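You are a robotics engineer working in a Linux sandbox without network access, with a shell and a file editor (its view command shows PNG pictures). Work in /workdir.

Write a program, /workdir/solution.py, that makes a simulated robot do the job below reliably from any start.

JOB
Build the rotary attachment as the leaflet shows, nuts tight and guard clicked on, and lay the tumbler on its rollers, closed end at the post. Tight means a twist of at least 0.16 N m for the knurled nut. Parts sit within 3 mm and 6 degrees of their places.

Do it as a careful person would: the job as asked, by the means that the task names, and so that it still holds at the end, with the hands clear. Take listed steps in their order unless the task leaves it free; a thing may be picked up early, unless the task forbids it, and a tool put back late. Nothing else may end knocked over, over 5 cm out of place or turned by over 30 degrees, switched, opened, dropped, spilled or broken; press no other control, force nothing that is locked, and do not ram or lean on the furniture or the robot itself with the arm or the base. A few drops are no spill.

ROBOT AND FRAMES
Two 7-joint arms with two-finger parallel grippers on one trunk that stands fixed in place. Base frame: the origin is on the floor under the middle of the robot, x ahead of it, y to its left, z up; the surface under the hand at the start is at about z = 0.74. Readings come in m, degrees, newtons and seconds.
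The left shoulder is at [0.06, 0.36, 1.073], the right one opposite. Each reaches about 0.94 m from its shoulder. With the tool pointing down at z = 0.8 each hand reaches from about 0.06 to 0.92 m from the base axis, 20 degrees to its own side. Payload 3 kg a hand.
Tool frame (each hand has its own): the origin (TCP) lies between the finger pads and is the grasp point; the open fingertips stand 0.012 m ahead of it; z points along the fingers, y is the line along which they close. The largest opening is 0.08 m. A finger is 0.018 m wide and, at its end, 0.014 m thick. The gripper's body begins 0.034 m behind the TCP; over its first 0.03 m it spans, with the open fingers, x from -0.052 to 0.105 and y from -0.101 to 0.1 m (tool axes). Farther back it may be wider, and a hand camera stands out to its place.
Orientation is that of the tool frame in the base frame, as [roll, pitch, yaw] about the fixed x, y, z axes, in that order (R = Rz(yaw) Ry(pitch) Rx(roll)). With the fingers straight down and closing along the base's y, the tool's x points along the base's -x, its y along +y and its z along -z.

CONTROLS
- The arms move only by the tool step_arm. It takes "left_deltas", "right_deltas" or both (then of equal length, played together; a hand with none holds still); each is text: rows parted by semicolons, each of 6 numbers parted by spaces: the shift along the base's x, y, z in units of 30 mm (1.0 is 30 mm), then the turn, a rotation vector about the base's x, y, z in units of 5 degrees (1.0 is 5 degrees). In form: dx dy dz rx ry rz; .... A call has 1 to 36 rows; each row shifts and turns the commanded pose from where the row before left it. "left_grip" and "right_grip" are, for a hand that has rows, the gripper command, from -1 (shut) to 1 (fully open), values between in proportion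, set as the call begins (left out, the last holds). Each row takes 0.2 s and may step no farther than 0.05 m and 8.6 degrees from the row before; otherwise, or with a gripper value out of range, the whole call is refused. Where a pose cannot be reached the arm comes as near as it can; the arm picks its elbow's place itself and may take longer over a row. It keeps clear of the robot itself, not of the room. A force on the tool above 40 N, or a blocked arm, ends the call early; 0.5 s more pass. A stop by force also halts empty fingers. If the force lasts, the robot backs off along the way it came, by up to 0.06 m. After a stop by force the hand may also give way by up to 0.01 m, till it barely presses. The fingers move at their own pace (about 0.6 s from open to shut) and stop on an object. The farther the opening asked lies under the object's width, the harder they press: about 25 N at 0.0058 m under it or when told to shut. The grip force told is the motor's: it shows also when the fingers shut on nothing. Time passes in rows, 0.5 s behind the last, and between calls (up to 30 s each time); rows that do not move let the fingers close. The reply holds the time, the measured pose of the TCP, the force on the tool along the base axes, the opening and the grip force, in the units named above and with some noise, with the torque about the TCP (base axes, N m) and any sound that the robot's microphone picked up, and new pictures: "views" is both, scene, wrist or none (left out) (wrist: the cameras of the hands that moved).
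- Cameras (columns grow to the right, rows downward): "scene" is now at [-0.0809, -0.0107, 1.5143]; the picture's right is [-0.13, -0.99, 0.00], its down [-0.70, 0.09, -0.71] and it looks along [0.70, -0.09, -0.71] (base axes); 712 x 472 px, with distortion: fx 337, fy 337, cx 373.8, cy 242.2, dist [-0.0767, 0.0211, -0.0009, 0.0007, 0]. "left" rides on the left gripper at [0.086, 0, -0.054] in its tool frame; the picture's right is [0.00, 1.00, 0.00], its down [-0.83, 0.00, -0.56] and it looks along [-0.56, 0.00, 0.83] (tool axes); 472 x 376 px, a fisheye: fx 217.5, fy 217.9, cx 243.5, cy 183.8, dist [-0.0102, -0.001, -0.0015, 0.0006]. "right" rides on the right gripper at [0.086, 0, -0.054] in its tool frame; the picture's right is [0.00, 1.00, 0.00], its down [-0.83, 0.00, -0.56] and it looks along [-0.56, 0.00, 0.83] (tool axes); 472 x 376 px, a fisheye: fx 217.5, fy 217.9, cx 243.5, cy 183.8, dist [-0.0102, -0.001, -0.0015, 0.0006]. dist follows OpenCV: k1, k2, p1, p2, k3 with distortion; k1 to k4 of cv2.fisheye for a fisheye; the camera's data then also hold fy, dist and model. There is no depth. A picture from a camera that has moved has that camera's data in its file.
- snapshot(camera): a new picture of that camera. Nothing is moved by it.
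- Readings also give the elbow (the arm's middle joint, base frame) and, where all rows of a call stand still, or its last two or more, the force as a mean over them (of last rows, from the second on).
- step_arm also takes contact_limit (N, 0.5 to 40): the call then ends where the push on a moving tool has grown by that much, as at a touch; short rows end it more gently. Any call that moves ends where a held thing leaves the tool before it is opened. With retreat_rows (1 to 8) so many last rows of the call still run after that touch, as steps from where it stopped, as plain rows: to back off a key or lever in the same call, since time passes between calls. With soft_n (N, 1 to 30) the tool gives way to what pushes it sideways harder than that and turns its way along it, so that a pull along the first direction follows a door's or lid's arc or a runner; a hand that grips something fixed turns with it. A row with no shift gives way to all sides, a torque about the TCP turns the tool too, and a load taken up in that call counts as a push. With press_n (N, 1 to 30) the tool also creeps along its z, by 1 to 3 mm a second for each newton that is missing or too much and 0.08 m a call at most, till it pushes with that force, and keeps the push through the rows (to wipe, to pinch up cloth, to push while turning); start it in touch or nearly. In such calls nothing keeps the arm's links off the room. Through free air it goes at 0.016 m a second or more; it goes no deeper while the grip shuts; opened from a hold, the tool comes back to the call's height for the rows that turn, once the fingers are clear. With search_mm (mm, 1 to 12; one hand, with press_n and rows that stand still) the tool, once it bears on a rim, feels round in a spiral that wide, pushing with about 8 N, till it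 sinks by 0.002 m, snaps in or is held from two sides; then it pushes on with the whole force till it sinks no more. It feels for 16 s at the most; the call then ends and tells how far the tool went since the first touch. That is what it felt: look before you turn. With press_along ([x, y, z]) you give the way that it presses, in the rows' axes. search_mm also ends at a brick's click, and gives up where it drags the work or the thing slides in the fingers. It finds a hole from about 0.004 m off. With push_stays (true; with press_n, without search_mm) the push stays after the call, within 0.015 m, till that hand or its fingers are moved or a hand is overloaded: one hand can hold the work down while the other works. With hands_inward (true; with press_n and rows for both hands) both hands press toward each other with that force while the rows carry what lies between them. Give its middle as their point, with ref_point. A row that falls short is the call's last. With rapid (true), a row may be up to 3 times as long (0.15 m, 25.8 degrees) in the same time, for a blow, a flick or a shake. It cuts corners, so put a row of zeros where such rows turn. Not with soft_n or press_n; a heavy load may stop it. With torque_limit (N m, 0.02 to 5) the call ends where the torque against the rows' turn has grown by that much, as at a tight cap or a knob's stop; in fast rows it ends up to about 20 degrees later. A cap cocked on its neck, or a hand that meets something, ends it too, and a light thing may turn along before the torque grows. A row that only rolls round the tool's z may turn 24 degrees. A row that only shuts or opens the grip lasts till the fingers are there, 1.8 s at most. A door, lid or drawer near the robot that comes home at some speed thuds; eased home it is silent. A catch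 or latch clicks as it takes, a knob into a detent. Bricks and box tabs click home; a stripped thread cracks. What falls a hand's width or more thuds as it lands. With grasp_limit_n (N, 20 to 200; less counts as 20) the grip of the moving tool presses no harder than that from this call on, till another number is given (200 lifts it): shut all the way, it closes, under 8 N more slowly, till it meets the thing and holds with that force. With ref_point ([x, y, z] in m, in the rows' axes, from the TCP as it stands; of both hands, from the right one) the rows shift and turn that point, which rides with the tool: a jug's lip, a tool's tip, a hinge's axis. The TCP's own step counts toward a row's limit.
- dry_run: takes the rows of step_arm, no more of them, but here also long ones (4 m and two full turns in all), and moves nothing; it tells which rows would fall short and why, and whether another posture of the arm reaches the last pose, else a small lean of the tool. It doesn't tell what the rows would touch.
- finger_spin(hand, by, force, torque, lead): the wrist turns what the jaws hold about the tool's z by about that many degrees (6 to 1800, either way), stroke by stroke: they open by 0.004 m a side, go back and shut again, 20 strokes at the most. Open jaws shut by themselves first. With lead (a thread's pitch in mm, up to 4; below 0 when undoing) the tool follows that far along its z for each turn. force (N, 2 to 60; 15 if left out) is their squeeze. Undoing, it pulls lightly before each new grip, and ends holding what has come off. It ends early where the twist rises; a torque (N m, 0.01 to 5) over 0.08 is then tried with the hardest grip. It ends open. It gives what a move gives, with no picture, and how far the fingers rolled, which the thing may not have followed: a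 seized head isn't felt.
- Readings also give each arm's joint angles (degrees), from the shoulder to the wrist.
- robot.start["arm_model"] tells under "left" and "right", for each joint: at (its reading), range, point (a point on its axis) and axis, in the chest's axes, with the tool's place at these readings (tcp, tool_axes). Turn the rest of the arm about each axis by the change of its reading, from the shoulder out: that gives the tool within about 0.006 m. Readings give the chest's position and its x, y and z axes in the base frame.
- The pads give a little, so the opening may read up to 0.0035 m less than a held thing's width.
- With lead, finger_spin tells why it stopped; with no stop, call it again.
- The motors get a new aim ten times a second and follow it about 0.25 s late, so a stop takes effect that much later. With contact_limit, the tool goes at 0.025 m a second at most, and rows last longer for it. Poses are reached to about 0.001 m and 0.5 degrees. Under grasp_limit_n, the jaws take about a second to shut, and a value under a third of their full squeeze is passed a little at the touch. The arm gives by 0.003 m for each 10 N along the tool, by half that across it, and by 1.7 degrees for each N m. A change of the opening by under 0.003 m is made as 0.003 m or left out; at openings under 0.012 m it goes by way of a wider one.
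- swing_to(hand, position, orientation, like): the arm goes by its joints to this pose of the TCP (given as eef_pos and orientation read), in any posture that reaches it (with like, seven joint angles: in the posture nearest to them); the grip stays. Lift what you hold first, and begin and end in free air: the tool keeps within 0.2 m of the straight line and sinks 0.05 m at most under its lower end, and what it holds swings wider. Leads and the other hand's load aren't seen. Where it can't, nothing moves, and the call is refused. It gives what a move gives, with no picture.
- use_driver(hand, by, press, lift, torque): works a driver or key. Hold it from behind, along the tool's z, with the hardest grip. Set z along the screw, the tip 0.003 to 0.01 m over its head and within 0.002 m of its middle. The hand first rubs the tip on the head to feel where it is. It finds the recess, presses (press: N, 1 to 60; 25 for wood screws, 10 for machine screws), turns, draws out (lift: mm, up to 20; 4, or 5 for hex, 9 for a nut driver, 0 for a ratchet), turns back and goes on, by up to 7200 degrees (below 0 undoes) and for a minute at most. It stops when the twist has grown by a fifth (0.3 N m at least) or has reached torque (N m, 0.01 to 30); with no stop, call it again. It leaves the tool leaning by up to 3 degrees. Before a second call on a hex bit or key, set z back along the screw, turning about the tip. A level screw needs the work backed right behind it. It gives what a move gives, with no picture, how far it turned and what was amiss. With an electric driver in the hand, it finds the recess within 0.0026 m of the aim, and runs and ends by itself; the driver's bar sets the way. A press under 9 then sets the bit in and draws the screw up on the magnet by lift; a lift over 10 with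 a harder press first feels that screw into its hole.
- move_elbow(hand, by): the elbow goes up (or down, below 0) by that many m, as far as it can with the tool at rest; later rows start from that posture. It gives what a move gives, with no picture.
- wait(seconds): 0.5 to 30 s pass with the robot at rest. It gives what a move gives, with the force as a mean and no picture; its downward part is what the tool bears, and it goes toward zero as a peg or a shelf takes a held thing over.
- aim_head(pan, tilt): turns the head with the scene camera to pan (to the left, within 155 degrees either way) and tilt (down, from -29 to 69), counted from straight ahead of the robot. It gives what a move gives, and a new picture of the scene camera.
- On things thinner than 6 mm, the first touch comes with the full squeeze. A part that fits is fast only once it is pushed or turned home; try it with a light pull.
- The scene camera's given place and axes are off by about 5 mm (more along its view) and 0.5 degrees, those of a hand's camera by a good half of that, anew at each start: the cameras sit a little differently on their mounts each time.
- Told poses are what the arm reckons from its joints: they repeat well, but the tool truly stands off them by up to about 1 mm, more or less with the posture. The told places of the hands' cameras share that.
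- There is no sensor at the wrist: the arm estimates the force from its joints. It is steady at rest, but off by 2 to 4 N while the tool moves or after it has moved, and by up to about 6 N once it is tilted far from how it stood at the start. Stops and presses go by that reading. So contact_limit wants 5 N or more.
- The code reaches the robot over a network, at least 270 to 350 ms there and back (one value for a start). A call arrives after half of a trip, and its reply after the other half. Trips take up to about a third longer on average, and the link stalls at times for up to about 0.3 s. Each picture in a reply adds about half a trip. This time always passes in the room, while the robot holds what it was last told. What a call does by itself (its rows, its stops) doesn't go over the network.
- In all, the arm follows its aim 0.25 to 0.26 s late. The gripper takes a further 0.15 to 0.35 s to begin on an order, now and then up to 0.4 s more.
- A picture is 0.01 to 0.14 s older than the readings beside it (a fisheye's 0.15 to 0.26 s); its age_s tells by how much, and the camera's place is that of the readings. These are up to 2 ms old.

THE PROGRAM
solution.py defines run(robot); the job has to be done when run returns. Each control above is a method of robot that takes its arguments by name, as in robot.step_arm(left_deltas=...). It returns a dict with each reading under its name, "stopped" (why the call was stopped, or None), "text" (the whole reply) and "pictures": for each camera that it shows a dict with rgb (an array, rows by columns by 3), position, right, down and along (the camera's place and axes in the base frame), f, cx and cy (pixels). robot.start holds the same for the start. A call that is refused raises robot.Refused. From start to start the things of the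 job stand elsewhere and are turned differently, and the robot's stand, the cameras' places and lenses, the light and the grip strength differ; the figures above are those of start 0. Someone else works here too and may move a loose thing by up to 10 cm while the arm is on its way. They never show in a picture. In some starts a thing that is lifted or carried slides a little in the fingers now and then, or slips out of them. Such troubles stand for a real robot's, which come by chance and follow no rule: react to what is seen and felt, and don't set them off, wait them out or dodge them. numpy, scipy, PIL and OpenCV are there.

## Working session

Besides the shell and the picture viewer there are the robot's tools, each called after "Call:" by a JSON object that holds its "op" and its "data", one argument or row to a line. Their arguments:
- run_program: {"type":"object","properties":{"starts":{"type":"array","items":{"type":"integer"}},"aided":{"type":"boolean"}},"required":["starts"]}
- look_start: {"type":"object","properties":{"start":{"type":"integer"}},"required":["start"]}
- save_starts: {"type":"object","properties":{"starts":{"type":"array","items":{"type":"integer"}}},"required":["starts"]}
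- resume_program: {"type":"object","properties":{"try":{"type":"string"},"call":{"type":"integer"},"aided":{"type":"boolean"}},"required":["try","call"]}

Start 0 reads:
clock: 0.0
left_eef_pos: [0.6, 0.2556, 1.0035]
left_orientation: [-180.0, 0.2, -179.7]
left_contact_force: [0.0, 0.0, 0.0]
left_wrist_torque: [0.0, 0.0, 0.0]
left_width: 0.0799
left_gripper_force: 0.1
left_joint angles: [6.2, 4.7, 4.8, 123.3, -0.6, 51.9, 11.6]
left_elbow: [0.166, 0.3411, 1.3812]
right_eef_pos: [0.5762, -0.2534, 1.0477]
right_orientation: [180.0, 0.0, -180.0]
right_contact_force: [0.0, 0.0, 0.0]
right_wrist_torque: [0.0, 0.0, 0.0]
right_width: 0.0799
right_gripper_force: 0.1
right_joint angles: [5.5, -2.1, 6.1, 124.7, 0.3, 57.4, 11.5]
right_elbow: [0.129, -0.3439, 1.3919]
chest position: [-0.0001, -0.0001, 1.0729]
chest axes: [[1.0, 0.0, 0.0], [0.0, 1.0, 0.0], [0.0, 0.0, 1.0]]
head pan, tilt: [-7.3, 45.1]
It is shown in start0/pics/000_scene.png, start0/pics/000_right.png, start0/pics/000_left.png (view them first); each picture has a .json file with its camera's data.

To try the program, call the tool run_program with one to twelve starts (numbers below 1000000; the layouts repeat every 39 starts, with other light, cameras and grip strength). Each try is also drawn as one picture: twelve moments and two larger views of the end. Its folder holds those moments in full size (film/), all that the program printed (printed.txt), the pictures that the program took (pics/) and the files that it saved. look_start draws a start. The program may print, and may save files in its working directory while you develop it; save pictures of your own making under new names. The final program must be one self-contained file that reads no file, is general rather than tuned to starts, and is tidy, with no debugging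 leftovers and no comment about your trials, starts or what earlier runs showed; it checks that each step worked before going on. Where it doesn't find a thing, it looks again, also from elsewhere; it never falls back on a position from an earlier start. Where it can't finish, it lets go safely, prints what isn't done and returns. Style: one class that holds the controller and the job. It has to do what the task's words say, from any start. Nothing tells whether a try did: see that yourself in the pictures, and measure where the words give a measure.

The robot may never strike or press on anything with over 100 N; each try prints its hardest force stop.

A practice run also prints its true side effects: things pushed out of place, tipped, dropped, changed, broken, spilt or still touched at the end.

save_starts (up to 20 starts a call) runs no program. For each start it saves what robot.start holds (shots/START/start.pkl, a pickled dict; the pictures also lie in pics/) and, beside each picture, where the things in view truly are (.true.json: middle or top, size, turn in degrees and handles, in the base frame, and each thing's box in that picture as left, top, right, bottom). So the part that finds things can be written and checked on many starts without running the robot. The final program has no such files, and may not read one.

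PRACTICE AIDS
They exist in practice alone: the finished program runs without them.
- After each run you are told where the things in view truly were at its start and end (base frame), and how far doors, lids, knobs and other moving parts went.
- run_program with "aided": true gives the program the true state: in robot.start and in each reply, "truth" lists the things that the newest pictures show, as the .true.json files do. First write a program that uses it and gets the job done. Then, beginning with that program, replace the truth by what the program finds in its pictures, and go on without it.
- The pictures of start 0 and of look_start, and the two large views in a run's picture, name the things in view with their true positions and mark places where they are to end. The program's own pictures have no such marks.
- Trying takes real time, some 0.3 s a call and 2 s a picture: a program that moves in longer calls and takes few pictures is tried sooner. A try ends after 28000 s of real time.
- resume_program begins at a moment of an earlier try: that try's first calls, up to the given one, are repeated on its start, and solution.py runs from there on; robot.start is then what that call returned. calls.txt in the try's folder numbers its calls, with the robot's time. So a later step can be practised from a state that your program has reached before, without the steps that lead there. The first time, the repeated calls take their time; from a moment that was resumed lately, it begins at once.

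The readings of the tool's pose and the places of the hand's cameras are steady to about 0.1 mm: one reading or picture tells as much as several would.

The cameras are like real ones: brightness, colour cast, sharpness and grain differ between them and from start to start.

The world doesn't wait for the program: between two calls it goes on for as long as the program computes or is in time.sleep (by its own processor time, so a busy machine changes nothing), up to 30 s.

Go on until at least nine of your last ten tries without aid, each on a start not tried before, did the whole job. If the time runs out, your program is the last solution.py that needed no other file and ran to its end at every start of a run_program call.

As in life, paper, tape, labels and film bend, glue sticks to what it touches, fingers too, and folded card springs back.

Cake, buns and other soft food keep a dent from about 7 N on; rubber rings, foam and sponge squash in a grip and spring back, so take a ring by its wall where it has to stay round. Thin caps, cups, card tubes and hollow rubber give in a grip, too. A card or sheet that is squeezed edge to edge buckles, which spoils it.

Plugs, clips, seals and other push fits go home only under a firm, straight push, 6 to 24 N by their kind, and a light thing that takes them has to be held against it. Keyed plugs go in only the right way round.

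```bash
cd /workdir; ls -laR . | head -50; nproc; free -g; python3 -c "import numpy, scipy, cv2, PIL; print(numpy.__version__, scipy.__version__, cv2.__version__, PIL.__version__)"; for f in start0/pics/*.json; do echo $f; cat $f; echo; done
```

```text
.:
total 16
drwxr-xr-x  4 agent agent 4096 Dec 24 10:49 .
drwxr-xr-x 22 root  root  4096 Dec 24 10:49 ..
drwxr-xr-x  2 agent agent 4096 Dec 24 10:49 pics
drwxr-xr-x  3 agent agent 4096 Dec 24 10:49 start0

./pics:
total 8
drwxr-xr-x 2 agent agent 4096 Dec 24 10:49 .
drwxr-xr-x 4 agent agent 4096 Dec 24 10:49 ..

./start0:
total 12
drwxr-xr-x 3 agent agent 4096 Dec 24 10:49 .
drwxr-xr-x 4 agent agent 4096 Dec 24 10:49 ..
drwxr-xr-x 2 agent agent 4096 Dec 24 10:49 pics

./start0/pics:
total 1052
drwxr-xr-x 2 agent agent   4096 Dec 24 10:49 .
drwxr-xr-x 3 agent agent   4096 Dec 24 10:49 ..
-rw-r--r-- 1 agent agent    268 Jan  1  1970 000_left.json
-rw-r--r-- 1 agent agent 293913 Jan  1  1970 000_left.png
-rw-r--r-- 1 agent agent    275 Jan  1  1970 000_right.json
-rw-r--r-- 1 agent agent 249736 Jan  1  1970 000_right.png
-rw-r--r-- 1 agent agent    280 Jan  1  1970 000_scene.json
-rw-r--r-- 1 agent agent 511839 Jan  1  1970 000_scene.png
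2
               total        used        free      shared  buff/cache   available
Mem:               3           0           3           0           0           3
Swap:              0           0           0
2.3.5 1.16.1 4.12.0 12.3.0
start0/pics/000_left.json
{"position": [0.5129, 0.2563, 1.057], "right": [-0.0033, 1.0, 0.0], "down": [0.8255, 0.0027, 0.5644], "along": [0.5644, 0.0019, -0.8255], "f": 217.5, "cx": 243.5, "cy": 183.8, "fy": 217.9, "dist": [-0.0102, -0.001, -0.0015, 0.0006], "model": "fisheye", "age_s": 0.224}
start0/pics/000_right.json
{"position": [0.4903, -0.2529, 1.1022], "right": [0.0006, 1.0, -0.0002], "down": [0.8267, -0.0003, 0.5626], "along": [0.5626, -0.0005, -0.8267], "f": 217.5, "cx": 243.5, "cy": 183.8, "fy": 217.9, "dist": [-0.0102, -0.001, -0.0015, 0.0006], "model": "fisheye", "age_s": 0.203}
start0/pics/000_scene.json
{"position": [-0.0809, -0.0107, 1.5143], "right": [-0.1266, -0.9919, 0.0], "down": [-0.7029, 0.0897, -0.7056], "along": [0.6999, -0.0894, -0.7086], "f": 337.0, "cx": 373.8, "cy": 242.2, "fy": 337.0, "dist": [-0.0767, 0.0211, -0.0009, 0.0007, 0], "model": "radial", "age_s": 0.013}
```

View /workdir/start0/pics/000_scene.png

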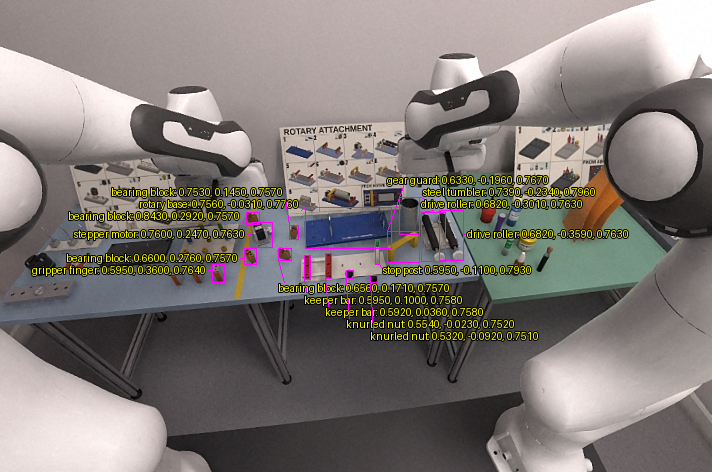

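View /workdir/start0/pics/000_right.png

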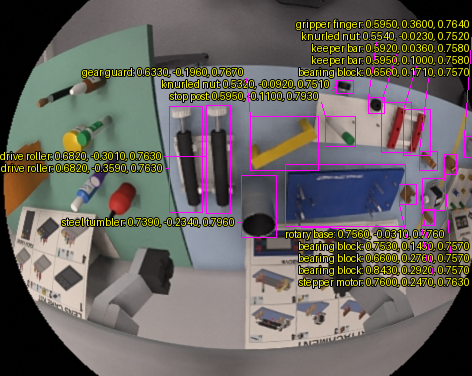

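View /workdir/start0/pics/000_left.png

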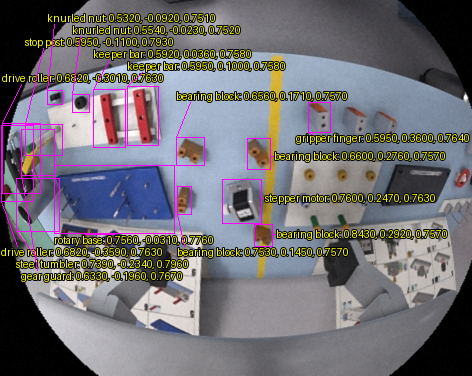

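Call:
{"op": "save_starts", "data": {
  "starts": [0,1,2,3,4,5,6,7,8,9,10,11,12,13,14,15,16,17,18,19]
}}

```text
shots/0: start.pkl, pics/000_scene.true.json, pics/000_right.true.json, pics/000_left.true.json
shots/1: start.pkl, pics/000_scene.true.json, pics/000_right.true.json, pics/000_left.true.json
shots/2: start.pkl, pics/000_scene.true.json, pics/000_right.true.json, pics/000_left.true.json
shots/3: start.pkl, pics/000_scene.true.json, pics/000_right.true.json, pics/000_left.true.json
shots/4: start.pkl, pics/000_scene.true.json, pics/000_right.true.json, pics/000_left.true.json
shots/5: start.pkl, pics/000_scene.true.json, pics/000_right.true.json, pics/000_left.true.json
shots/6: start.pkl, pics/000_scene.true.json, pics/000_right.true.json, pics/000_left.true.json
shots/7: start.pkl, pics/000_scene.true.json, pics/000_right.true.json, pics/000_left.true.json
shots/8: start.pkl, pics/000_scene.true.json, pics/000_right.true.json, pics/000_left.true.json
shots/9: start.pkl, pics/000_scene.true.json, pics/000_right.true.json, pics/000_left.true.json
shots/10: start.pkl, pics/000_scene.true.json, pics/000_right.true.json, pics/000_left.true.json
shots/11: start.pkl, pics/000_scene.true.json, pics/000_right.true.json, pics/000_left.true.json
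shots/12: start.pkl, pics/000_scene.true.json, pics/000_right.true.json, pics/000_left.true.json
shots/13: start.pkl, pics/000_scene.true.json, pics/000_right.true.json, pics/000_left.true.json
shots/14: start.pkl, pics/000_scene.true.json, pics/000_right.true.json, pics/000_left.true.json
shots/15: start.pkl, pics/000_scene.true.json, pics/000_right.true.json, pics/000_left.true.json
shots/16: start.pkl, pics/000_scene.true.json, pics/000_right.true.json, pics/000_left.true.json
shots/17: start.pkl, pics/000_scene.true.json, pics/000_right.true.json, pics/000_left.true.json
shots/18: start.pkl, pics/000_scene.true.json, pics/000_right.true.json, pics/000_left.true.json
shots/19: start.pkl, pics/000_scene.true.json, pics/000_right.true.json, pics/000_left.true.json
```

```bash
cd /workdir; ls -R shots/0; cat shots/0/pics/000_scene.true.json; echo; python3 -c "
import pickle
s=pickle.load(open('shots/0/start.pkl','rb'))
for k,v in s.items():
    if k=='pictures':
        for c,p in v.items():
            print(c,{a:(b if a!='rgb' else b.shape) for a,b in p.items()})
    else: print(k,':',v)
"
```

```text
shots/0:
pics
start.pkl

shots/0/pics:
000_left.json
000_left.png
000_left.true.json
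000_right.json
000_right.png
000_right.true.json
000_scene.json
000_scene.png
000_scene.true.json
{"time_s": 0.0, "things": [{"name": "rotary base", "centre": [0.756, -0.031, 0.776], "size": [0.28, 0.12, 0.073], "yaw": -86.0, "tilt": 0, "foot_top_z": [0.74, 0.813], "box": [305, 207, 391, 248]}, {"name": "bearing block", "centre": [0.753, 0.145, 0.757], "size": [0.016, 0.034, 0.035], "yaw": 77.0, "tilt": 0, "foot_top_z": [0.74, 0.775], "box": [289, 225, 298, 239]}, {"name": "bearing block", "centre": [0.656, 0.171, 0.757], "size": [0.016, 0.034, 0.035], "yaw": 151.0, "tilt": 0, "foot_top_z": [0.74, 0.775], "box": [278, 248, 291, 260]}, {"name": "bearing block", "centre": [0.66, 0.276, 0.757], "size": [0.016, 0.034, 0.035], "yaw": -53.0, "tilt": 0, "foot_top_z": [0.74, 0.775], "box": [244, 248, 256, 264]}, {"name": "bearing block", "centre": [0.843, 0.292, 0.757], "size": [0.016, 0.034, 0.035], "yaw": -27.0, "tilt": 0, "foot_top_z": [0.74, 0.775], "box": [246, 212, 259, 224]}, {"name": "stepper motor", "centre": [0.76, 0.247, 0.763], "size": [0.06, 0.072, 0.046], "yaw": -71.0, "tilt": 0, "foot_top_z": [0.74, 0.786], "box": [251, 222, 272, 247]}, {"name": "drive roller", "centre": [0.682, -0.301, 0.763], "size": [0.03, 0.03, 0.216], "yaw": -90.0, "tilt": 90, "foot_top_z": [0.747, 0.779], "box": [421, 212, 445, 261]}, {"name": "drive roller", "centre": [0.682, -0.359, 0.763], "size": [0.03, 0.03, 0.216], "yaw": -90.0, "tilt": 90, "foot_top_z": [0.747, 0.779], "box": [439, 210, 463, 260]}, {"name": "keeper bar", "centre": [0.595, 0.1, 0.758], "size": [0.016, 0.086, 0.01], "yaw": -90.0, "tilt": 0, "foot_top_z": [0.753, 0.763], "box": [304, 255, 310, 279]}, {"name": "keeper bar", "centre": [0.592, 0.036, 0.758], "size": [0.016, 0.086, 0.01], "yaw": -92.0, "tilt": 0, "foot_top_z":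 [0.753, 0.763], "box": [325, 253, 331, 278]}, {"name": "stop post", "centre": [0.595, -0.11, 0.793], "size": [0.014, 0.014, 0.096], "yaw": 0.0, "tilt": 0, "foot_top_z": [0.745, 0.841], "box": [375, 239, 379, 264]}, {"name": "steel tumbler", "centre": [0.739, -0.234, 0.796], "size": [0.056, 0.056, 0.112], "yaw": -13.0, "tilt": 0, "foot_top_z": [0.74, 0.852], "box": [399, 197, 419, 234]}, {"name": "knurled nut", "centre": [0.554, -0.023, 0.752], "size": [0.023, 0.023, 0.015], "yaw": -52.0, "tilt": 0, "foot_top_z": [0.745, 0.76], "box": [346, 270, 353, 278]}, {"name": "knurled nut", "centre": [0.532, -0.092, 0.751], "size": [0.023, 0.023, 0.015], "yaw": -94.0, "tilt": 90, "foot_top_z": [0.737, 0.765], "box": [370, 275, 377, 282]}, {"name": "gear guard", "centre": [0.633, -0.196, 0.767], "size": [0.019, 0.112, 0.054], "yaw": 31.0, "tilt": 0, "foot_top_z": [0.74, 0.794], "box": [387, 231, 419, 262]}, {"name": "gripper finger", "centre": [0.595, 0.36, 0.764], "size": [0.03, 0.016, 0.048], "yaw": 8.0, "tilt": 0, "foot_top_z": [0.74, 0.788], "box": [212, 264, 224, 282]}]}
stopped : None
text : clock: 0.0
left_eef_pos: [0.6, 0.2556, 1.0035]
left_orientation: [-180.0, 0.2, -179.7]
left_contact_force: [0.0, 0.0, 0.0]
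left_wrist_torque: [0.0, 0.0, 0.0]
left_width: 0.0799
left_gripper_force: 0.1
left_joint angles: [6.2, 4.7, 4.8, 123.3, -0.6, 51.9, 11.6]
left_elbow: [0.166, 0.3411, 1.3812]
right_eef_pos: [0.5762, -0.2534, 1.0477]
right_orientation: [180.0, 0.0, -180.0]
right_contact_force: [0.0, 0.0, 0.0]
right_wrist_torque: [0.0, 0.0, 0.0]
right_width: 0.0799
right_gripper_force: 0.1
right_joint angles: [5.5, -2.1, 6.1, 124.7, 0.3, 57.4, 11.5]
right_elbow: [0.129, -0.3439, 1.3919]
chest position: [-0.0001, -0.0001, 1.0729]
chest axes: [[1.0, 0.0, 0.0], [0.0, 1.0, 0.0], [0.0, 0.0, 1.0]]
head pan, tilt: [-7.3, 45.1]
clock : 0.0
left_eef_pos : [0.6, 0.2556, 1.0035]
left_orientation : [-180.0, 0.2, -179.7]
left_contact_force : [0.0, 0.0, 0.0]
left_wrist_torque : [0.0, 0.0, 0.0]
left_width : 0.0799
left_gripper_force : 0.1
left_joint angles : [6.2, 4.7, 4.8, 123.3, -0.6, 51.9, 11.6]
left_elbow : [0.166, 0.3411, 1.3812]
right_eef_pos : [0.5762, -0.2534, 1.0477]
right_orientation : [180.0, 0.0, -180.0]
right_contact_force : [0.0, 0.0, 0.0]
right_wrist_torque : [0.0, 0.0, 0.0]
right_width : 0.0799
right_gripper_force : 0.1
right_joint angles : [5.5, -2.1, 6.1, 124.7, 0.3, 57.4, 11.5]
right_elbow : [0.129, -0.3439, 1.3919]
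chest position : [-0.0001, -0.0001, 1.0729]
chest axes : [[1.0, 0.0, 0.0], [0.0, 1.0, 0.0], [0.0, 0.0, 1.0]]
head pan, tilt : [-7.3, 45.1]
scene {'position': array([-0.0809, -0.0107,  1.5143]), 'right': array([-0.1266, -0.9919,  0.    ]), 'down': array([-0.7029,  0.0897, -0.7056]), 'along': array([ 0.6999, -0.0894, -0.7086]), 'f': 337.0, 'cx': 373.8, 'cy': 242.2, 'fy': 337.0, 'dist': array([-0.0767,  0.0211, -0.0009,  0.0007,  0.    ]), 'model': 'radial', 'age_s': 0.013, 'rgb': (472, 712, 3)}
right {'position': array([ 0.4903, -0.2529,  1.1022]), 'right': array([ 6.e-04,  1.e+00, -2.e-04]), 'down': array([ 8.267e-01, -3.000e-04,  5.626e-01]), 'along': array([ 5.626e-01, -5.000e-04, -8.267e-01]), 'f': 217.5, 'cx': 243.5, 'cy': 183.8, 'fy': 217.9, 'dist': array([-0.0102, -0.001 , -0.0015,  0.0006]), 'model': 'fisheye', 'age_s': 0.203, 'rgb': (376, 472, 3)}
left {'position': array([0.5129, 0.2563, 1.057 ]), 'right': array([-0.0033,  1.    ,  0.    ]), 'down': array([0.8255, 0.0027, 0.5644]), 'along': array([ 0.5644,  0.0019, -0.8255]), 'f': 217.5, 'cx': 243.5, 'cy': 183.8, 'fy': 217.9, 'dist': array([-0.0102, -0.001 , -0.0015,  0.0006]), 'model': 'fisheye', 'age_s': 0.224, 'rgb': (376, 472, 3)}
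arm_model : {'left': {'at': [6.24, 4.66, 4.76, 123.29, -0.58, 51.91, 11.59], 'range': [[-164.0, 164.0], [-99.0, 99.0], [-164.0, 164.0], [6.0, 174.0], [-164.0, 164.0], [-33.0, 179.0], [-209.0, 119.0]], 'point': [[0.06, 0.36, 0.0], [0.06, 0.36, 0.0], [0.0855, 0.3572, 0.315], [0.1662, 0.3415, 0.3083], [0.5131, 0.273, 0.1373], [0.5131, 0.273, 0.1373], [0.5997, 0.2558, 0.0305]], 'axis': [[0.0, 0.0, -1.0], [0.1086, 0.9941, 0.0], [-0.0808, 0.0088, -0.9967], [0.1905, 0.9817, -0.0068], [-0.7734, 0.1544, 0.6148], [0.1966, 0.9805, 0.0012], [-0.0029, -0.0006, 1.0]], 'slides': [False, False, False, False, False, False, False], 'tcp': [0.6, 0.2558, -0.0695], 'tool_axes': [[-1.0, -0.0045, -0.0029], [-0.0045, 1.0, 0.0006], [0.0029, 0.0006, -1.0]]}, 'right': {'at': [5.5, -2.11, 6.14, 124.67, 0.26, 57.41, 11.48], 'range': [[-164.0, 164.0], [-99.0, 99.0], [-164.0, 164.0], [6.0, 174.0], [-164.0, 164.0], [-33.0, 179.0], [-209.0, 119.0]], 'point': [[0.06, -0.36, 0.0], [0.06, -0.36, 0.0], [0.0484, -0.3611, 0.3158], [0.1291, -0.3445, 0.3188], [0.4897, -0.2708, 0.1817], [0.4897, -0.2708, 0.1817], [0.576, -0.2533, 0.0747]], 'axis': [[0.0, 0.0, 1.0], [-0.0958, 0.9954, 0.0], [-0.0367, -0.0035, 0.9993], [-0.2016, 0.9795, -0.0039], [0.8259, 0.1678, -0.5382], [-0.1992, 0.98, -0.0001], [0.0005, 0.0, -1.0]], 'slides': [False, False, False, False, False, False, False], 'tcp': [0.5761, -0.2533, -0.0253], 'tool_axes': [[-1.0, -0.0002, -0.0005], [-0.0002, 1.0, 0.0], [0.0005, 0.0, -1.0]]}}
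```

View /workdir/shots/0/pics/000_scene.png

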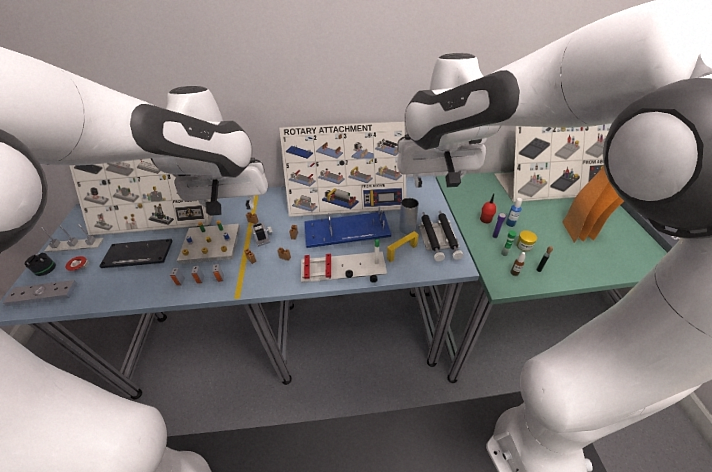

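```bash
cd /workdir; mkdir -p dev; cat > dev/mont.py <<'EOF'
import sys, cv2, numpy as np
def mont(files, out, cols=2, scale=1.0, crop=None):
    ims=[]
    for f in files:
        im=cv2.imread(f)
        if crop: im=im[crop[1]:crop[3],crop[0]:crop[2]]
        im=cv2.resize(im,None,fx=scale,fy=scale,interpolation=cv2.INTER_CUBIC)
        cv2.putText(im,f[-32:],(3,12),0,0.4,(0,255,255),1)
        ims.append(im)
    h=max(i.shape[0] for i in ims); w=max(i.shape[1] for i in ims)
    rows=(len(ims)+cols-1)//cols
    M=np.zeros((rows*h,cols*w,3),np.uint8)
    for k,i in enumerate(ims):
        M[(k//cols)*h:(k//cols)*h+i.shape[0],(k%cols)*w:(k%cols)*w+i.shape[1]]=i
    cv2.imwrite(out,M)
if __name__=='__main__':
    out=sys.argv[1]; cols=int(sys.argv[2]); sc=float(sys.argv[3])
    mont(sys.argv[4:],out,cols,sc)
EOF
python3 -c "
import sys; sys.path.insert(0,'dev')
from mont import mont
mont([f'shots/{i}/pics/000_scene.png' for i in range(1,9)],'dev/m.png',2,1.3,(60,90,660,340))
"
python3 - <<'EOF'
import json,glob
for i in range(20):
    T={}
    for c in ['scene','left','right']:
        for t in json.load(open(f'/workdir/shots/{i}/pics/000_{c}.true.json'))['things']:
            T[(t['name'],tuple(t['centre']))]=t
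    print('--',i)
    print('; '.join(f"{t['name'].split()[-1]} {t['centre']} y{t['yaw']:.0f} t{t['tilt']}" for t in T.values()))
    if i>5: break
EOF
```

```text
-- 0
base [0.756, -0.031, 0.776] y-86 t0; block [0.753, 0.145, 0.757] y77 t0; block [0.656, 0.171, 0.757] y151 t0; block [0.66, 0.276, 0.757] y-53 t0; block [0.843, 0.292, 0.757] y-27 t0; motor [0.76, 0.247, 0.763] y-71 t0; roller [0.682, -0.301, 0.763] y-90 t90; roller [0.682, -0.359, 0.763] y-90 t90; bar [0.595, 0.1, 0.758] y-90 t0; bar [0.592, 0.036, 0.758] y-92 t0; post [0.595, -0.11, 0.793] y0 t0; tumbler [0.739, -0.234, 0.796] y-13 t0; nut [0.554, -0.023, 0.752] y-52 t0; nut [0.532, -0.092, 0.751] y-94 t90; guard [0.633, -0.196, 0.767] y31 t0; finger [0.595, 0.36, 0.764] y8 t0
-- 1
base [0.798, 0.16, 0.776] y-88 t0; block [0.854, 0.353, 0.757] y159 t0; block [0.629, 0.372, 0.757] y-12 t0; block [0.727, 0.374, 0.757] y123 t0; block [0.59, 0.522, 0.757] y-1 t0; motor [0.7, 0.469, 0.763] y-167 t0; roller [0.732, -0.101, 0.763] y-90 t90; roller [0.732, -0.159, 0.763] y-90 t90; bar [0.648, 0.29, 0.758] y-102 t0; bar [0.645, 0.25, 0.758] y-90 t0; post [0.645, 0.09, 0.793] y0 t0; tumbler [0.816, -0.035, 0.796] y-9 t0; nut [0.611, 0.151, 0.752] y-24 t0; nut [0.699, 0.138, 0.748] y69 t4; guard [0.628, 0.008, 0.767] y6 t0; bottle [0.555, -0.32, 0.784] y-90 t0
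-- 2
base [0.801, 0.054, 0.776] y-96 t0; block [0.629, 0.205, 0.757] y73 t0; block [0.741, 0.31, 0.757] y-54 t0; block [0.833, 0.244, 0.757] y123 t0; block [0.813, 0.303, 0.757] y144 t0; motor [0.638, 0.293, 0.763] y157 t0; roller [0.732, -0.251, 0.763] y-90 t90; roller [0.732, -0.309, 0.763] y-90 t90; bar [0.645, 0.147, 0.758] y-87 t0; bar [0.645, 0.1, 0.758] y-90 t0; post [0.645, -0.06, 0.793] y0 t0; tumbler [0.671, -0.171, 0.796] y29 t0; nut [0.66, 0.051, 0.752] y-2 t0; nut [0.594, -0.045, 0.75] y-79 t42; guard [0.592, -0.192, 0.767] y-173 t0; finger [0.645, 0.41, 0.764] y8 t0
-- 3
base [0.8, 0.017, 0.776] y-88 t0; block [0.821, 0.33, 0.757] y-164 t0; block [0.753, 0.299, 0.757] y96 t0; block [0.593, 0.266, 0.757] y75 t0; block [0.611, 0.324, 0.757] y82 t0; motor [0.926, 0.281, 0.763] y107 t0; roller [0.732, -0.251, 0.763] y-90 t90; roller [0.732, -0.309, 0.763] y-90 t90; bar [0.647, 0.159, 0.758] y-90 t0; bar [0.647, 0.071, 0.75] y-93 t0; post [0.645, -0.06, 0.793] y0 t0; tumbler [0.844, -0.185, 0.796] y6 t0; nut [0.643, 0.114, 0.752] y163 t0; nut [0.688, -0.036, 0.752] y13 t0; guard [0.66, -0.162, 0.767] y-96 t0; finger [0.645, 0.41, 0.764] y8 t0
-- 4
base [0.788, 0.111, 0.776] y-97 t0; block [0.605, 0.348, 0.757] y14 t0; block [0.654, 0.298, 0.757] y-163 t0; block [0.581, 0.076, 0.757] y68 t0; block [0.596, 0.263, 0.757] y126 t0; motor [0.903, 0.406, 0.763] y-15 t0; roller [0.732, -0.201, 0.763] y-90 t90; roller [0.732, -0.259, 0.763] y-90 t90; bar [0.644, 0.198, 0.758] y-76 t0; bar [0.645, 0.15, 0.758] y-90 t0; post [0.645, -0.01, 0.793] y0 t0; tumbler [0.731, -0.088, 0.796] y1 t0; nut [0.672, 0.094, 0.752] y160 t0; nut [0.629, 0.041, 0.752] y-1 t0; guard [0.659, -0.108, 0.767] y-166 t0; finger [0.645, 0.46, 0.764] y8 t0
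-- 5
base [0.746, 0.151, 0.776] y-91 t0; block [0.666, 0.353, 0.757] y98 t0; block [0.593, 0.402, 0.757] y-50 t0; block [0.659, 0.439, 0.757] y174 t0; block [0.575, 0.334, 0.757] y-56 t0; motor [0.771, 0.393, 0.763] y7 t0; roller [0.682, -0.151, 0.763] y-90 t90; roller [0.682, -0.209, 0.763] y-90 t90; bar [0.592, 0.236, 0.758] y-89 t0; bar [0.595, 0.2, 0.758] y-90 t0; post [0.595, 0.04, 0.793] y0 t0; tumbler [0.777, -0.054, 0.796] y174 t0; nut [0.589, 0.12, 0.752] y95 t0; nut [0.531, 0.103, 0.747] y36 t0; guard [0.657, -0.056, 0.767] y-61 t0; finger [0.595, 0.51, 0.764] y8 t0
-- 6
base [0.801, 0.154, 0.776] y-85 t0; block [0.691, 0.451, 0.757] y58 t0; block [0.669, 0.307, 0.757] y118 t0; block [0.798, 0.39, 0.757] y-40 t0; block [0.738, 0.411, 0.757] y-179 t0; motor [0.946, 0.365, 0.763] y-72 t0; roller [0.732, -0.151, 0.763] y-90 t90; roller [0.732, -0.209, 0.763] y-90 t90; bar [0.645, 0.25, 0.758] y-90 t0; bar [0.646, 0.202, 0.758] y-88 t0; post [0.645, 0.04, 0.793] y0 t0; tumbler [0.762, -0.068, 0.796] y-36 t0; nut [0.696, 0.074, 0.75] y123 t42; nut [0.631, 0.095, 0.752] y-6 t0; guard [0.635, -0.061, 0.767] y143 t0; finger [0.645, 0.51, 0.764] y8 t0
```

View /workdir/dev/m.png

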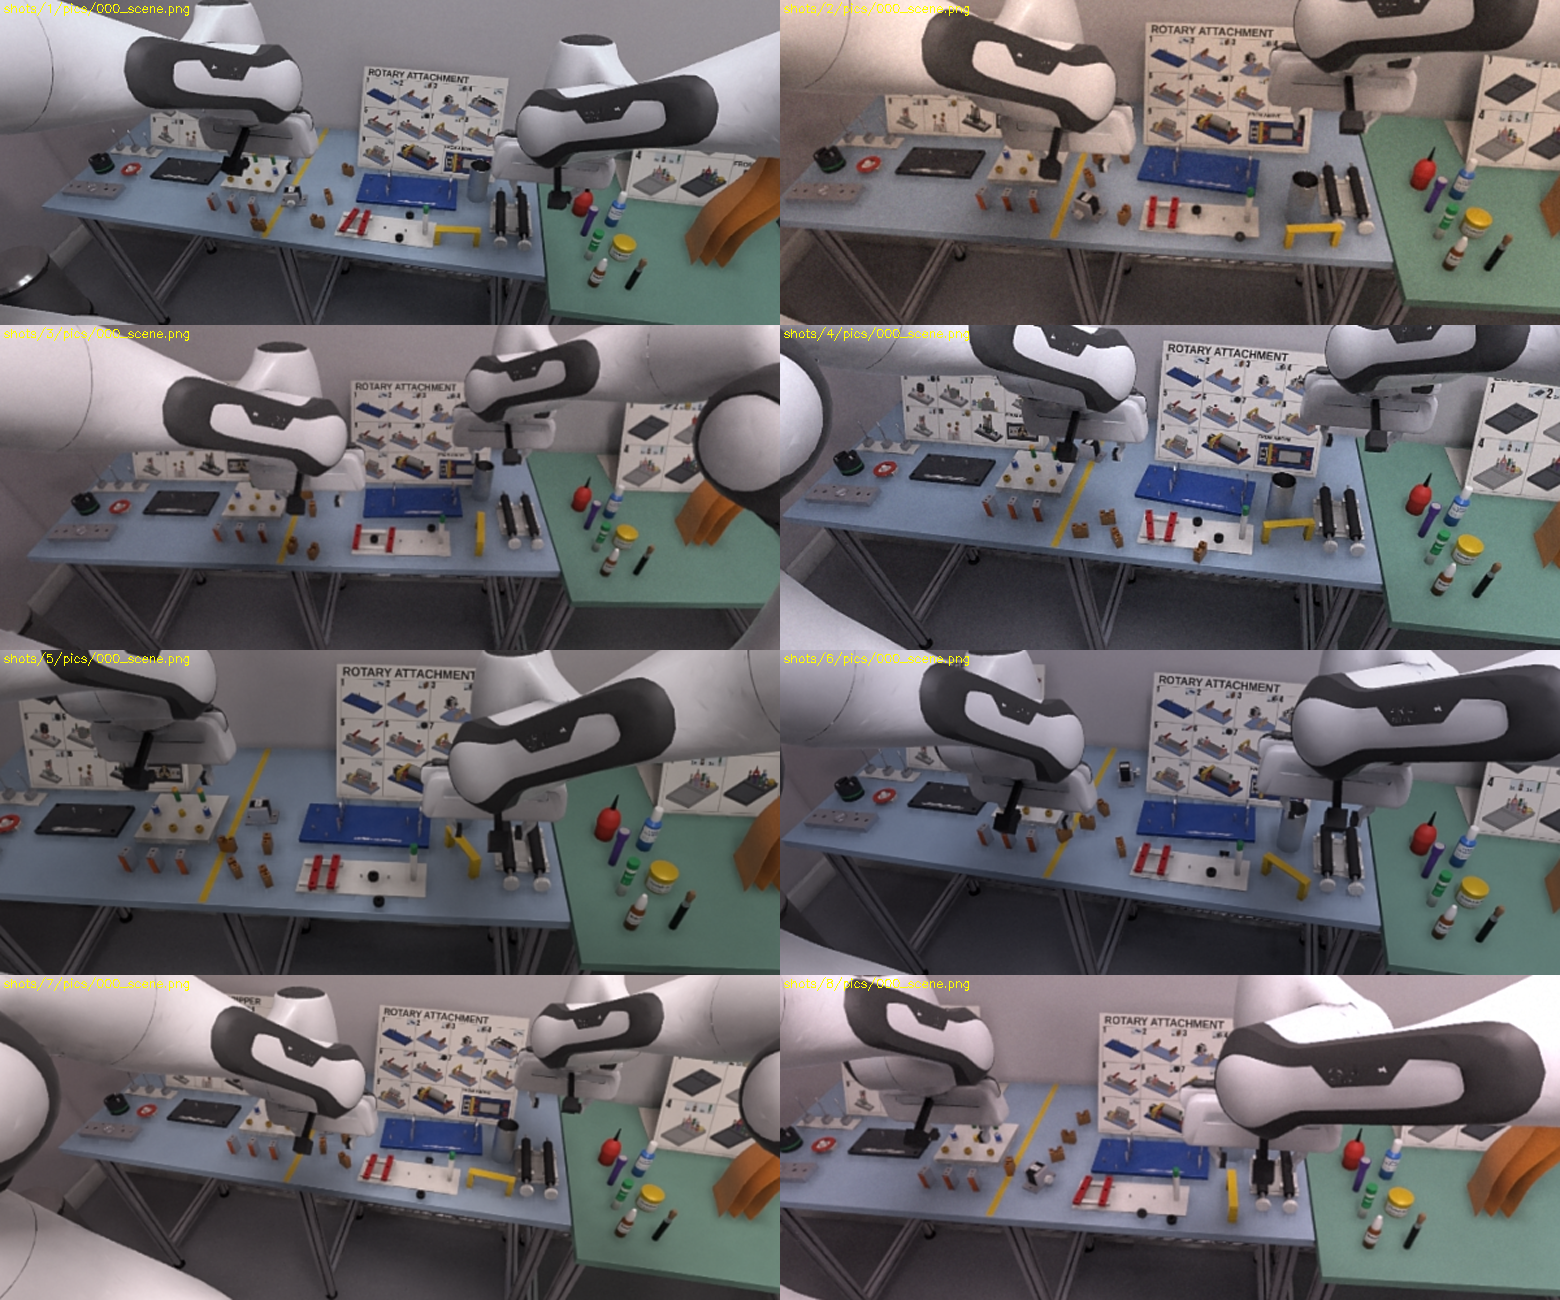

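Call:
{"op": "save_starts", "data": {
  "starts": [20,21,22,23,24,25,26,27,28,29,30,31,32,33,34,35,36,37,38]
}}

```text
shots/20: start.pkl, pics/000_scene.true.json, pics/000_right.true.json, pics/000_left.true.json
shots/21: start.pkl, pics/000_scene.true.json, pics/000_right.true.json, pics/000_left.true.json
shots/22: start.pkl, pics/000_scene.true.json, pics/000_right.true.json, pics/000_left.true.json
shots/23: start.pkl, pics/000_scene.true.json, pics/000_right.true.json, pics/000_left.true.json
shots/24: start.pkl, pics/000_scene.true.json, pics/000_right.true.json, pics/000_left.true.json
shots/25: start.pkl, pics/000_scene.true.json, pics/000_right.true.json, pics/000_left.true.json
shots/26: start.pkl, pics/000_scene.true.json, pics/000_right.true.json, pics/000_left.true.json
shots/27: start.pkl, pics/000_scene.true.json, pics/000_right.true.json, pics/000_left.true.json
shots/28: start.pkl, pics/000_scene.true.json, pics/000_right.true.json, pics/000_left.true.json
shots/29: start.pkl, pics/000_scene.true.json, pics/000_right.true.json, pics/000_left.true.json
shots/30: start.pkl, pics/000_scene.true.json, pics/000_right.true.json, pics/000_left.true.json
shots/31: start.pkl, pics/000_scene.true.json, pics/000_right.true.json, pics/000_left.true.json
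shots/32: start.pkl, pics/000_scene.true.json, pics/000_right.true.json, pics/000_left.true.json
shots/33: start.pkl, pics/000_scene.true.json, pics/000_right.true.json, pics/000_left.true.json
shots/34: start.pkl, pics/000_scene.true.json, pics/000_right.true.json, pics/000_left.true.json
shots/35: start.pkl, pics/000_scene.true.json, pics/000_right.true.json, pics/000_left.true.json
shots/36: start.pkl, pics/000_scene.true.json, pics/000_right.true.json, pics/000_left.true.json
shots/37: start.pkl, pics/000_scene.true.json, pics/000_right.true.json, pics/000_left.true.json
shots/38: start.pkl, pics/000_scene.true.json, pics/000_right.true.json, pics/000_left.true.json
```

Call:
{"op": "look_start", "data": {
  "start": 3
}}

```text
clock: 0.0
left_eef_pos: [0.4801, 0.1967, 1.0304]
left_orientation: [180.0, 0.0, 179.9]
left_contact_force: [0.0, 0.0, 0.0]
left_wrist_torque: [0.0, 0.0, 0.0]
left_width: 0.08
left_gripper_force: 0.2
left_joint angles: [13.9, -13.9, 7.2, 140.3, 2.1, 53.6, 19.5]
left_elbow: [0.0608, 0.349, 1.3991]
right_eef_pos: [0.626, -0.1643, 1.0301]
right_orientation: [180.0, 0.0, -180.0]
right_contact_force: [0.0, 0.0, 0.0]
right_wrist_torque: [0.0, 0.0, 0.0]
right_width: 0.08
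right_gripper_force: 0.1
right_joint angles: [14.0, 10.9, 5.3, 110.7, -1.2, 58.5, 19.9]
right_elbow: [0.194, -0.3189, 1.368]
chest position: [-0.0001, 0.0, 1.073]
chest axes: [[1.0, 0.0, 0.0], [0.0, 1.0, 0.0], [0.0, 0.0, 1.0]]
head pan, tilt: [1.5, 43.6]
pictures: runs/003_start3/pics/000_scene.png, runs/003_start3/pics/000_right.png, runs/003_start3/pics/000_left.png
```

```bash
cd /workdir; cat > dev/truth.py <<'EOF'
import json,glob
def truth(i):
    T={}
    for c in ['scene','left','right']:
        for t in json.load(open(f'/workdir/shots/{i}/pics/000_{c}.true.json'))['things']:
            T[(t['name'],tuple(t['centre']))]=t
    return list(T.values())
EOF
python3 - <<'EOF'
import sys; sys.path.insert(0,'/workdir/dev')
from truth import truth
import numpy as np
for name in ['rotary base','stepper motor','keeper bar','knurled nut','gear guard','steel tumbler','bearing block','drive roller']:
    print('=====',name)
    for i in range(39):
        T=truth(i)
        p=[t for t in T if t['name']=='stop post'][0]['centre']
        print(i, f'post({p[0]:.3f},{p[1]:.2f})' if name=='rotary base' else '', '; '.join(f"({t['centre'][0]:.3f},{t['centre'][1]:.3f},{t['centre'][2]:.3f}) y{t['yaw']:.0f} t{t['tilt']}" for t in T if t['name']==name))
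    if name=='knurled nut': break
print(set(t['name'] for i in range(39) for t in truth(i)))
print(set((t['name'],tuple(t['size'])) for i in range(39) for t in truth(i)))
EOF
```

```text
===== rotary base
0 post(0.595,-0.11) (0.756,-0.031,0.776) y-86 t0
1 post(0.645,0.09) (0.798,0.160,0.776) y-88 t0
2 post(0.645,-0.06) (0.801,0.054,0.776) y-96 t0
3 post(0.645,-0.06) (0.800,0.017,0.776) y-88 t0
4 post(0.645,-0.01) (0.788,0.111,0.776) y-97 t0
5 post(0.595,0.04) (0.746,0.151,0.776) y-91 t0
6 post(0.645,0.04) (0.801,0.154,0.776) y-85 t0
7 post(0.645,0.04) (0.802,0.107,0.776) y-85 t0
8 post(0.645,0.09) (0.775,0.163,0.776) y-90 t0
9 post(0.595,-0.06) (0.738,0.019,0.776) y-94 t0
10 post(0.595,0.09) (0.735,0.167,0.776) y-90 t0
11 post(0.595,0.09) (0.756,0.175,0.776) y-87 t0
12 post(0.645,0.04) (0.793,0.143,0.776) y-97 t0
13 post(0.595,-0.01) (0.731,0.082,0.776) y-95 t0
14 post(0.645,0.09) (0.797,0.163,0.776) y-92 t0
15 post(0.645,-0.06) (0.790,0.014,0.776) y-96 t0
16 post(0.645,-0.01) (0.804,0.075,0.776) y-85 t0
17 post(0.595,-0.11) (0.749,-0.045,0.776) y-97 t0
18 post(0.595,-0.11) (0.729,-0.038,0.776) y-88 t0
19 post(0.595,0.04) (0.746,0.135,0.776) y-97 t0
20 post(0.595,0.09) (0.740,0.171,0.776) y-89 t0
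21 post(0.595,-0.01) (0.748,0.128,0.776) y-82 t0
22 post(0.595,-0.11) (0.747,-0.021,0.776) y-90 t0
23 post(0.595,-0.06) (0.758,0.007,0.776) y-86 t0
24 post(0.595,-0.01) (0.732,0.074,0.776) y-90 t0
25 post(0.645,0.04) (0.794,0.111,0.776) y-86 t0
26 post(0.595,-0.01) (0.759,0.079,0.776) y-93 t0
27 post(0.645,-0.11) (0.803,-0.019,0.776) y-95 t0
28 post(0.645,-0.01) (0.805,0.069,0.776) y-89 t0
29 post(0.595,-0.11) (0.747,0.011,0.776) y-88 t0
30 post(0.595,0.04) (0.735,0.117,0.776) y-90 t0
31 post(0.595,-0.11) (0.753,0.004,0.776) y-90 t0
32 post(0.645,-0.06) (0.785,0.017,0.776) y-90 t0
33 post(0.595,0.09) (0.743,0.184,0.776) y-93 t0
34 post(0.695,0.04) (0.821,0.110,0.776) y-92 t0
35 post(0.645,-0.06) (0.785,0.017,0.776) y-90 t0
36 post(0.595,-0.11) (0.743,-0.029,0.776) y-95 t0
37 post(0.695,-0.01) (0.848,0.064,0.776) y-94 t0
38 post(0.595,-0.01) (0.743,0.070,0.776) y-88 t0
===== stepper motor
0  (0.760,0.247,0.763) y-71 t0
1  (0.700,0.469,0.763) y-167 t0
2  (0.638,0.293,0.763) y157 t0
3  (0.926,0.281,0.763) y107 t0
4  (0.903,0.406,0.763) y-15 t0
5  (0.771,0.393,0.763) y7 t0
6  (0.946,0.365,0.763) y-72 t0
7  (0.793,0.409,0.763) y-71 t0
8  (0.675,0.411,0.763) y-113 t0
9  (0.706,0.221,0.763) y93 t0
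10  (0.788,0.382,0.763) y2 t0
11  (0.647,0.391,0.763) y172 t0
12  (0.908,0.422,0.763) y3 t0
13  (0.873,0.378,0.763) y87 t0
14  (0.854,0.445,0.763) y109 t0
15  (0.755,0.306,0.763) y25 t0
16  (0.923,0.390,0.763) y33 t0
17  (0.714,0.216,0.763) y88 t0
18  (0.720,0.255,0.763) y-79 t0
19  (0.655,0.432,0.763) y52 t0
20  (0.884,0.493,0.763) y-140 t0
21  (0.872,0.346,0.763) y123 t0
22  (0.672,0.196,0.763) y-166 t0
23  (0.689,0.247,0.763) y-83 t0
24  (0.812,0.323,0.763) y-72 t0
25  (0.766,0.393,0.763) y-111 t0
26  (0.840,0.365,0.763) y60 t0
27  (0.909,0.281,0.763) y114 t0
28  (0.832,0.342,0.763) y142 t0
29  (0.691,0.222,0.763) y176 t0
30  (0.769,0.349,0.763) y-58 t0
31  (0.666,0.222,0.763) y-111 t0
32  (0.753,0.231,0.763) y-19 t0
33  (0.888,0.452,0.763) y-27 t0
34  (0.891,0.429,0.763) y-82 t0
35  (0.841,0.223,0.763) y-9 t0
36  (0.666,0.199,0.763) y123 t0
37  (0.756,0.276,0.763) y89 t0
38  (0.911,0.353,0.763) y137 t0
===== keeper bar
0  (0.595,0.100,0.758) y-90 t0; (0.592,0.036,0.758) y-92 t0
1  (0.648,0.290,0.758) y-102 t0; (0.645,0.250,0.758) y-90 t0
2  (0.645,0.147,0.758) y-87 t0; (0.645,0.100,0.758) y-90 t0
3  (0.647,0.159,0.758) y-90 t0; (0.647,0.071,0.750) y-93 t0
4  (0.644,0.198,0.758) y-76 t0; (0.645,0.150,0.758) y-90 t0
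5  (0.592,0.236,0.758) y-89 t0; (0.595,0.200,0.758) y-90 t0
6  (0.645,0.250,0.758) y-90 t0; (0.646,0.202,0.758) y-88 t0
7  (0.642,0.244,0.758) y-92 t0; (0.645,0.200,0.758) y-90 t0
8  (0.644,0.303,0.758) y-97 t0; (0.645,0.250,0.758) y-90 t0
9  (0.595,0.150,0.758) y-90 t0; (0.595,0.089,0.758) y-95 t0
10  (0.595,0.300,0.758) y-90 t0; (0.595,0.265,0.758) y-94 t0
11  (0.595,0.285,0.758) y-86 t0; (0.595,0.250,0.758) y-90 t0
12  (0.642,0.241,0.758) y-92 t0; (0.645,0.200,0.758) y-90 t0
13  (0.595,0.199,0.758) y-93 t0; (0.595,0.150,0.758) y-90 t0
14  (0.646,0.291,0.758) y-86 t0; (0.644,0.252,0.758) y-89 t0
15  (0.645,0.150,0.758) y-90 t0; (0.647,0.076,0.750) y-89 t0
16  (0.645,0.200,0.758) y-90 t0; (0.645,0.150,0.758) y-90 t0
17  (0.597,0.095,0.758) y-97 t0; (0.594,0.047,0.758) y-97 t0
18  (0.595,0.100,0.758) y-90 t0; (0.595,0.050,0.758) y-90 t0
19  (0.596,0.256,0.758) y-92 t0; (0.595,0.200,0.758) y-90 t0
20  (0.597,0.292,0.758) y-84 t0; (0.595,0.250,0.758) y-90 t0
21  (0.595,0.200,0.758) y-90 t0; (0.595,0.150,0.758) y-90 t0
22  (0.595,0.100,0.758) y-90 t0; (0.593,0.061,0.758) y-91 t0
23  (0.595,0.150,0.758) y-90 t0; (0.593,0.116,0.758) y-91 t0
24  (0.593,0.208,0.758) y-91 t0; (0.595,0.150,0.758) y-90 t0
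25  (0.645,0.250,0.758) y-90 t0; (0.645,0.200,0.758) y-90 t0
26  (0.595,0.200,0.758) y-90 t0; (0.595,0.150,0.758) y-90 t0
27  (0.645,0.091,0.758) y-88 t0; (0.644,0.037,0.758) y-87 t0
28  (0.643,0.202,0.758) y-92 t0; (0.645,0.150,0.758) y-90 t0
29  (0.594,0.109,0.758) y-96 t0; (0.597,0.051,0.758) y-89 t0
30  (0.595,0.250,0.758) y-90 t0; (0.595,0.200,0.758) y-90 t0
31  (0.597,0.087,0.758) y-89 t0; (0.595,0.050,0.758) y-90 t0
32  (0.646,0.147,0.758) y-101 t0; (0.645,0.100,0.758) y-90 t0
33  (0.593,0.298,0.758) y-94 t0; (0.595,0.250,0.758) y-90 t0
34  (0.697,0.250,0.758) y-93 t0; (0.695,0.200,0.758) y-90 t0
35  (0.643,0.154,0.758) y-87 t0; (0.645,0.100,0.758) y-90 t0
36  (0.595,0.100,0.758) y-90 t0; (0.595,0.050,0.758) y-90 t0
37  (0.695,0.200,0.758) y-90 t0; (0.694,0.135,0.758) y-89 t0
38  (0.595,0.200,0.758) y-90 t0; (0.597,0.153,0.758) y-89 t0
===== knurled nut
0  (0.554,-0.023,0.752) y-52 t0; (0.532,-0.092,0.751) y-94 t90
1  (0.611,0.151,0.752) y-24 t0; (0.699,0.138,0.748) y69 t4
2  (0.660,0.051,0.752) y-2 t0; (0.594,-0.045,0.750) y-79 t42
3  (0.643,0.114,0.752) y163 t0; (0.688,-0.036,0.752) y13 t0
4  (0.672,0.094,0.752) y160 t0; (0.629,0.041,0.752) y-1 t0
5  (0.589,0.120,0.752) y95 t0; (0.531,0.103,0.747) y36 t0
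6  (0.696,0.074,0.750) y123 t42; (0.631,0.095,0.752) y-6 t0
7  (0.699,0.100,0.749) y13 t23; (0.579,0.103,0.747) y61 t0
8  (0.594,0.160,0.750) y142 t40; (0.581,0.094,0.747) y-161 t0
9  (0.594,0.016,0.752) y159 t0; (0.593,-0.122,0.747) y5 t0
10  (0.606,0.149,0.752) y-14 t0; (0.559,0.198,0.752) y68 t0
11  (0.648,0.189,0.750) y115 t25; (0.523,0.190,0.747) y-80 t0
12  (0.581,0.119,0.747) y-10 t0; (0.687,0.082,0.752) y-85 t0
13  (0.554,0.025,0.752) y44 t0; (0.589,0.113,0.752) y167 t0
14  (0.638,0.212,0.752) y3 t0; (0.664,0.135,0.752) y126 t0
15  (0.682,-0.009,0.752) y164 t0; (0.630,-0.001,0.752) y-107 t0
16  (0.645,0.113,0.752) y95 t0; (0.630,0.029,0.752) y133 t0
17  (0.604,-0.075,0.752) y-2 t0; (0.649,-0.065,0.750) y80 t24
18  (0.551,-0.011,0.752) y4 t0; (0.542,-0.055,0.748) y-24 t4
19  (0.582,0.126,0.752) y44 t0; (0.528,0.050,0.747) y-14 t0
20  (0.542,0.197,0.750) y-97 t24; (0.634,0.157,0.752) y169 t0
21  (0.541,0.068,0.748) y-121 t4; (0.604,0.058,0.752) y-30 t0
22  (0.592,-0.046,0.752) y-91 t0; (0.533,-0.118,0.751) y-90 t90
23  (0.538,0.044,0.747) y-96 t0; (0.600,-0.128,0.747) y82 t0
24  (0.570,0.071,0.752) y143 t0; (0.628,0.051,0.752) y-164 t0
25  (0.661,0.157,0.752) y43 t0; (0.689,0.051,0.752) y-118 t0
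26  (0.542,0.113,0.748) y-162 t4; (0.648,0.016,0.750) y41 t24
27  (0.581,-0.004,0.747) y-92 t0; (0.679,-0.013,0.752) y-29 t0
28  (0.676,0.086,0.752) y-88 t0; (0.624,0.063,0.752) y115 t0
29  (0.553,-0.038,0.752) y-30 t0; (0.631,-0.044,0.752) y80 t0
30  (0.592,0.132,0.752) y28 t0; (0.638,0.109,0.752) y-61 t0
31  (0.526,0.034,0.747) y-85 t0; (0.609,0.010,0.752) y23 t0
32  (0.609,0.052,0.752) y52 t0; (0.629,0.005,0.752) y143 t0
33  (0.638,0.140,0.752) y-3 t0; (0.580,0.178,0.752) y75 t0
34  (0.662,0.148,0.752) y30 t0; (0.676,0.084,0.752) y89 t0
35  (0.680,0.061,0.752) y59 t0; (0.635,0.001,0.752) y129 t0
36  (0.658,-0.025,0.751) y88 t90; (0.556,0.005,0.752) y-85 t0
37  (0.634,0.079,0.747) y56 t0; (0.692,0.073,0.752) y-1 t0
38  (0.598,0.113,0.752) y-149 t0; (0.649,0.071,0.748) y88 t4
{'rotary base', 'swab tube', 'steel tumbler', 'stepper motor', 'drive roller', 'gripper finger', 'knurled nut', 'inspection torch', 'keeper bar', 'lens brush', 'stop post', 'bearing block', 'gear guard', 'dropper bottle'}
{('drive roller', (0.03, 0.03, 0.216)), ('gear guard', (0.019, 0.112, 0.054)), ('stop post', (0.014, 0.014, 0.096)), ('swab tube', (0.023, 0.023, 0.092)), ('keeper bar', (0.016, 0.086, 0.01)), ('gripper finger', (0.03, 0.016, 0.048)), ('inspection torch', (0.024, 0.024, 0.094)), ('rotary base', (0.28, 0.12, 0.073)), ('steel tumbler', (0.056, 0.056, 0.112)), ('stepper motor', (0.06, 0.072, 0.046)), ('bearing block', (0.016, 0.034, 0.035)), ('dropper bottle', (0.027, 0.027, 0.088)), ('knurled nut', (0.023, 0.023, 0.015)), ('lens brush', (0.016, 0.016, 0.102))}
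```

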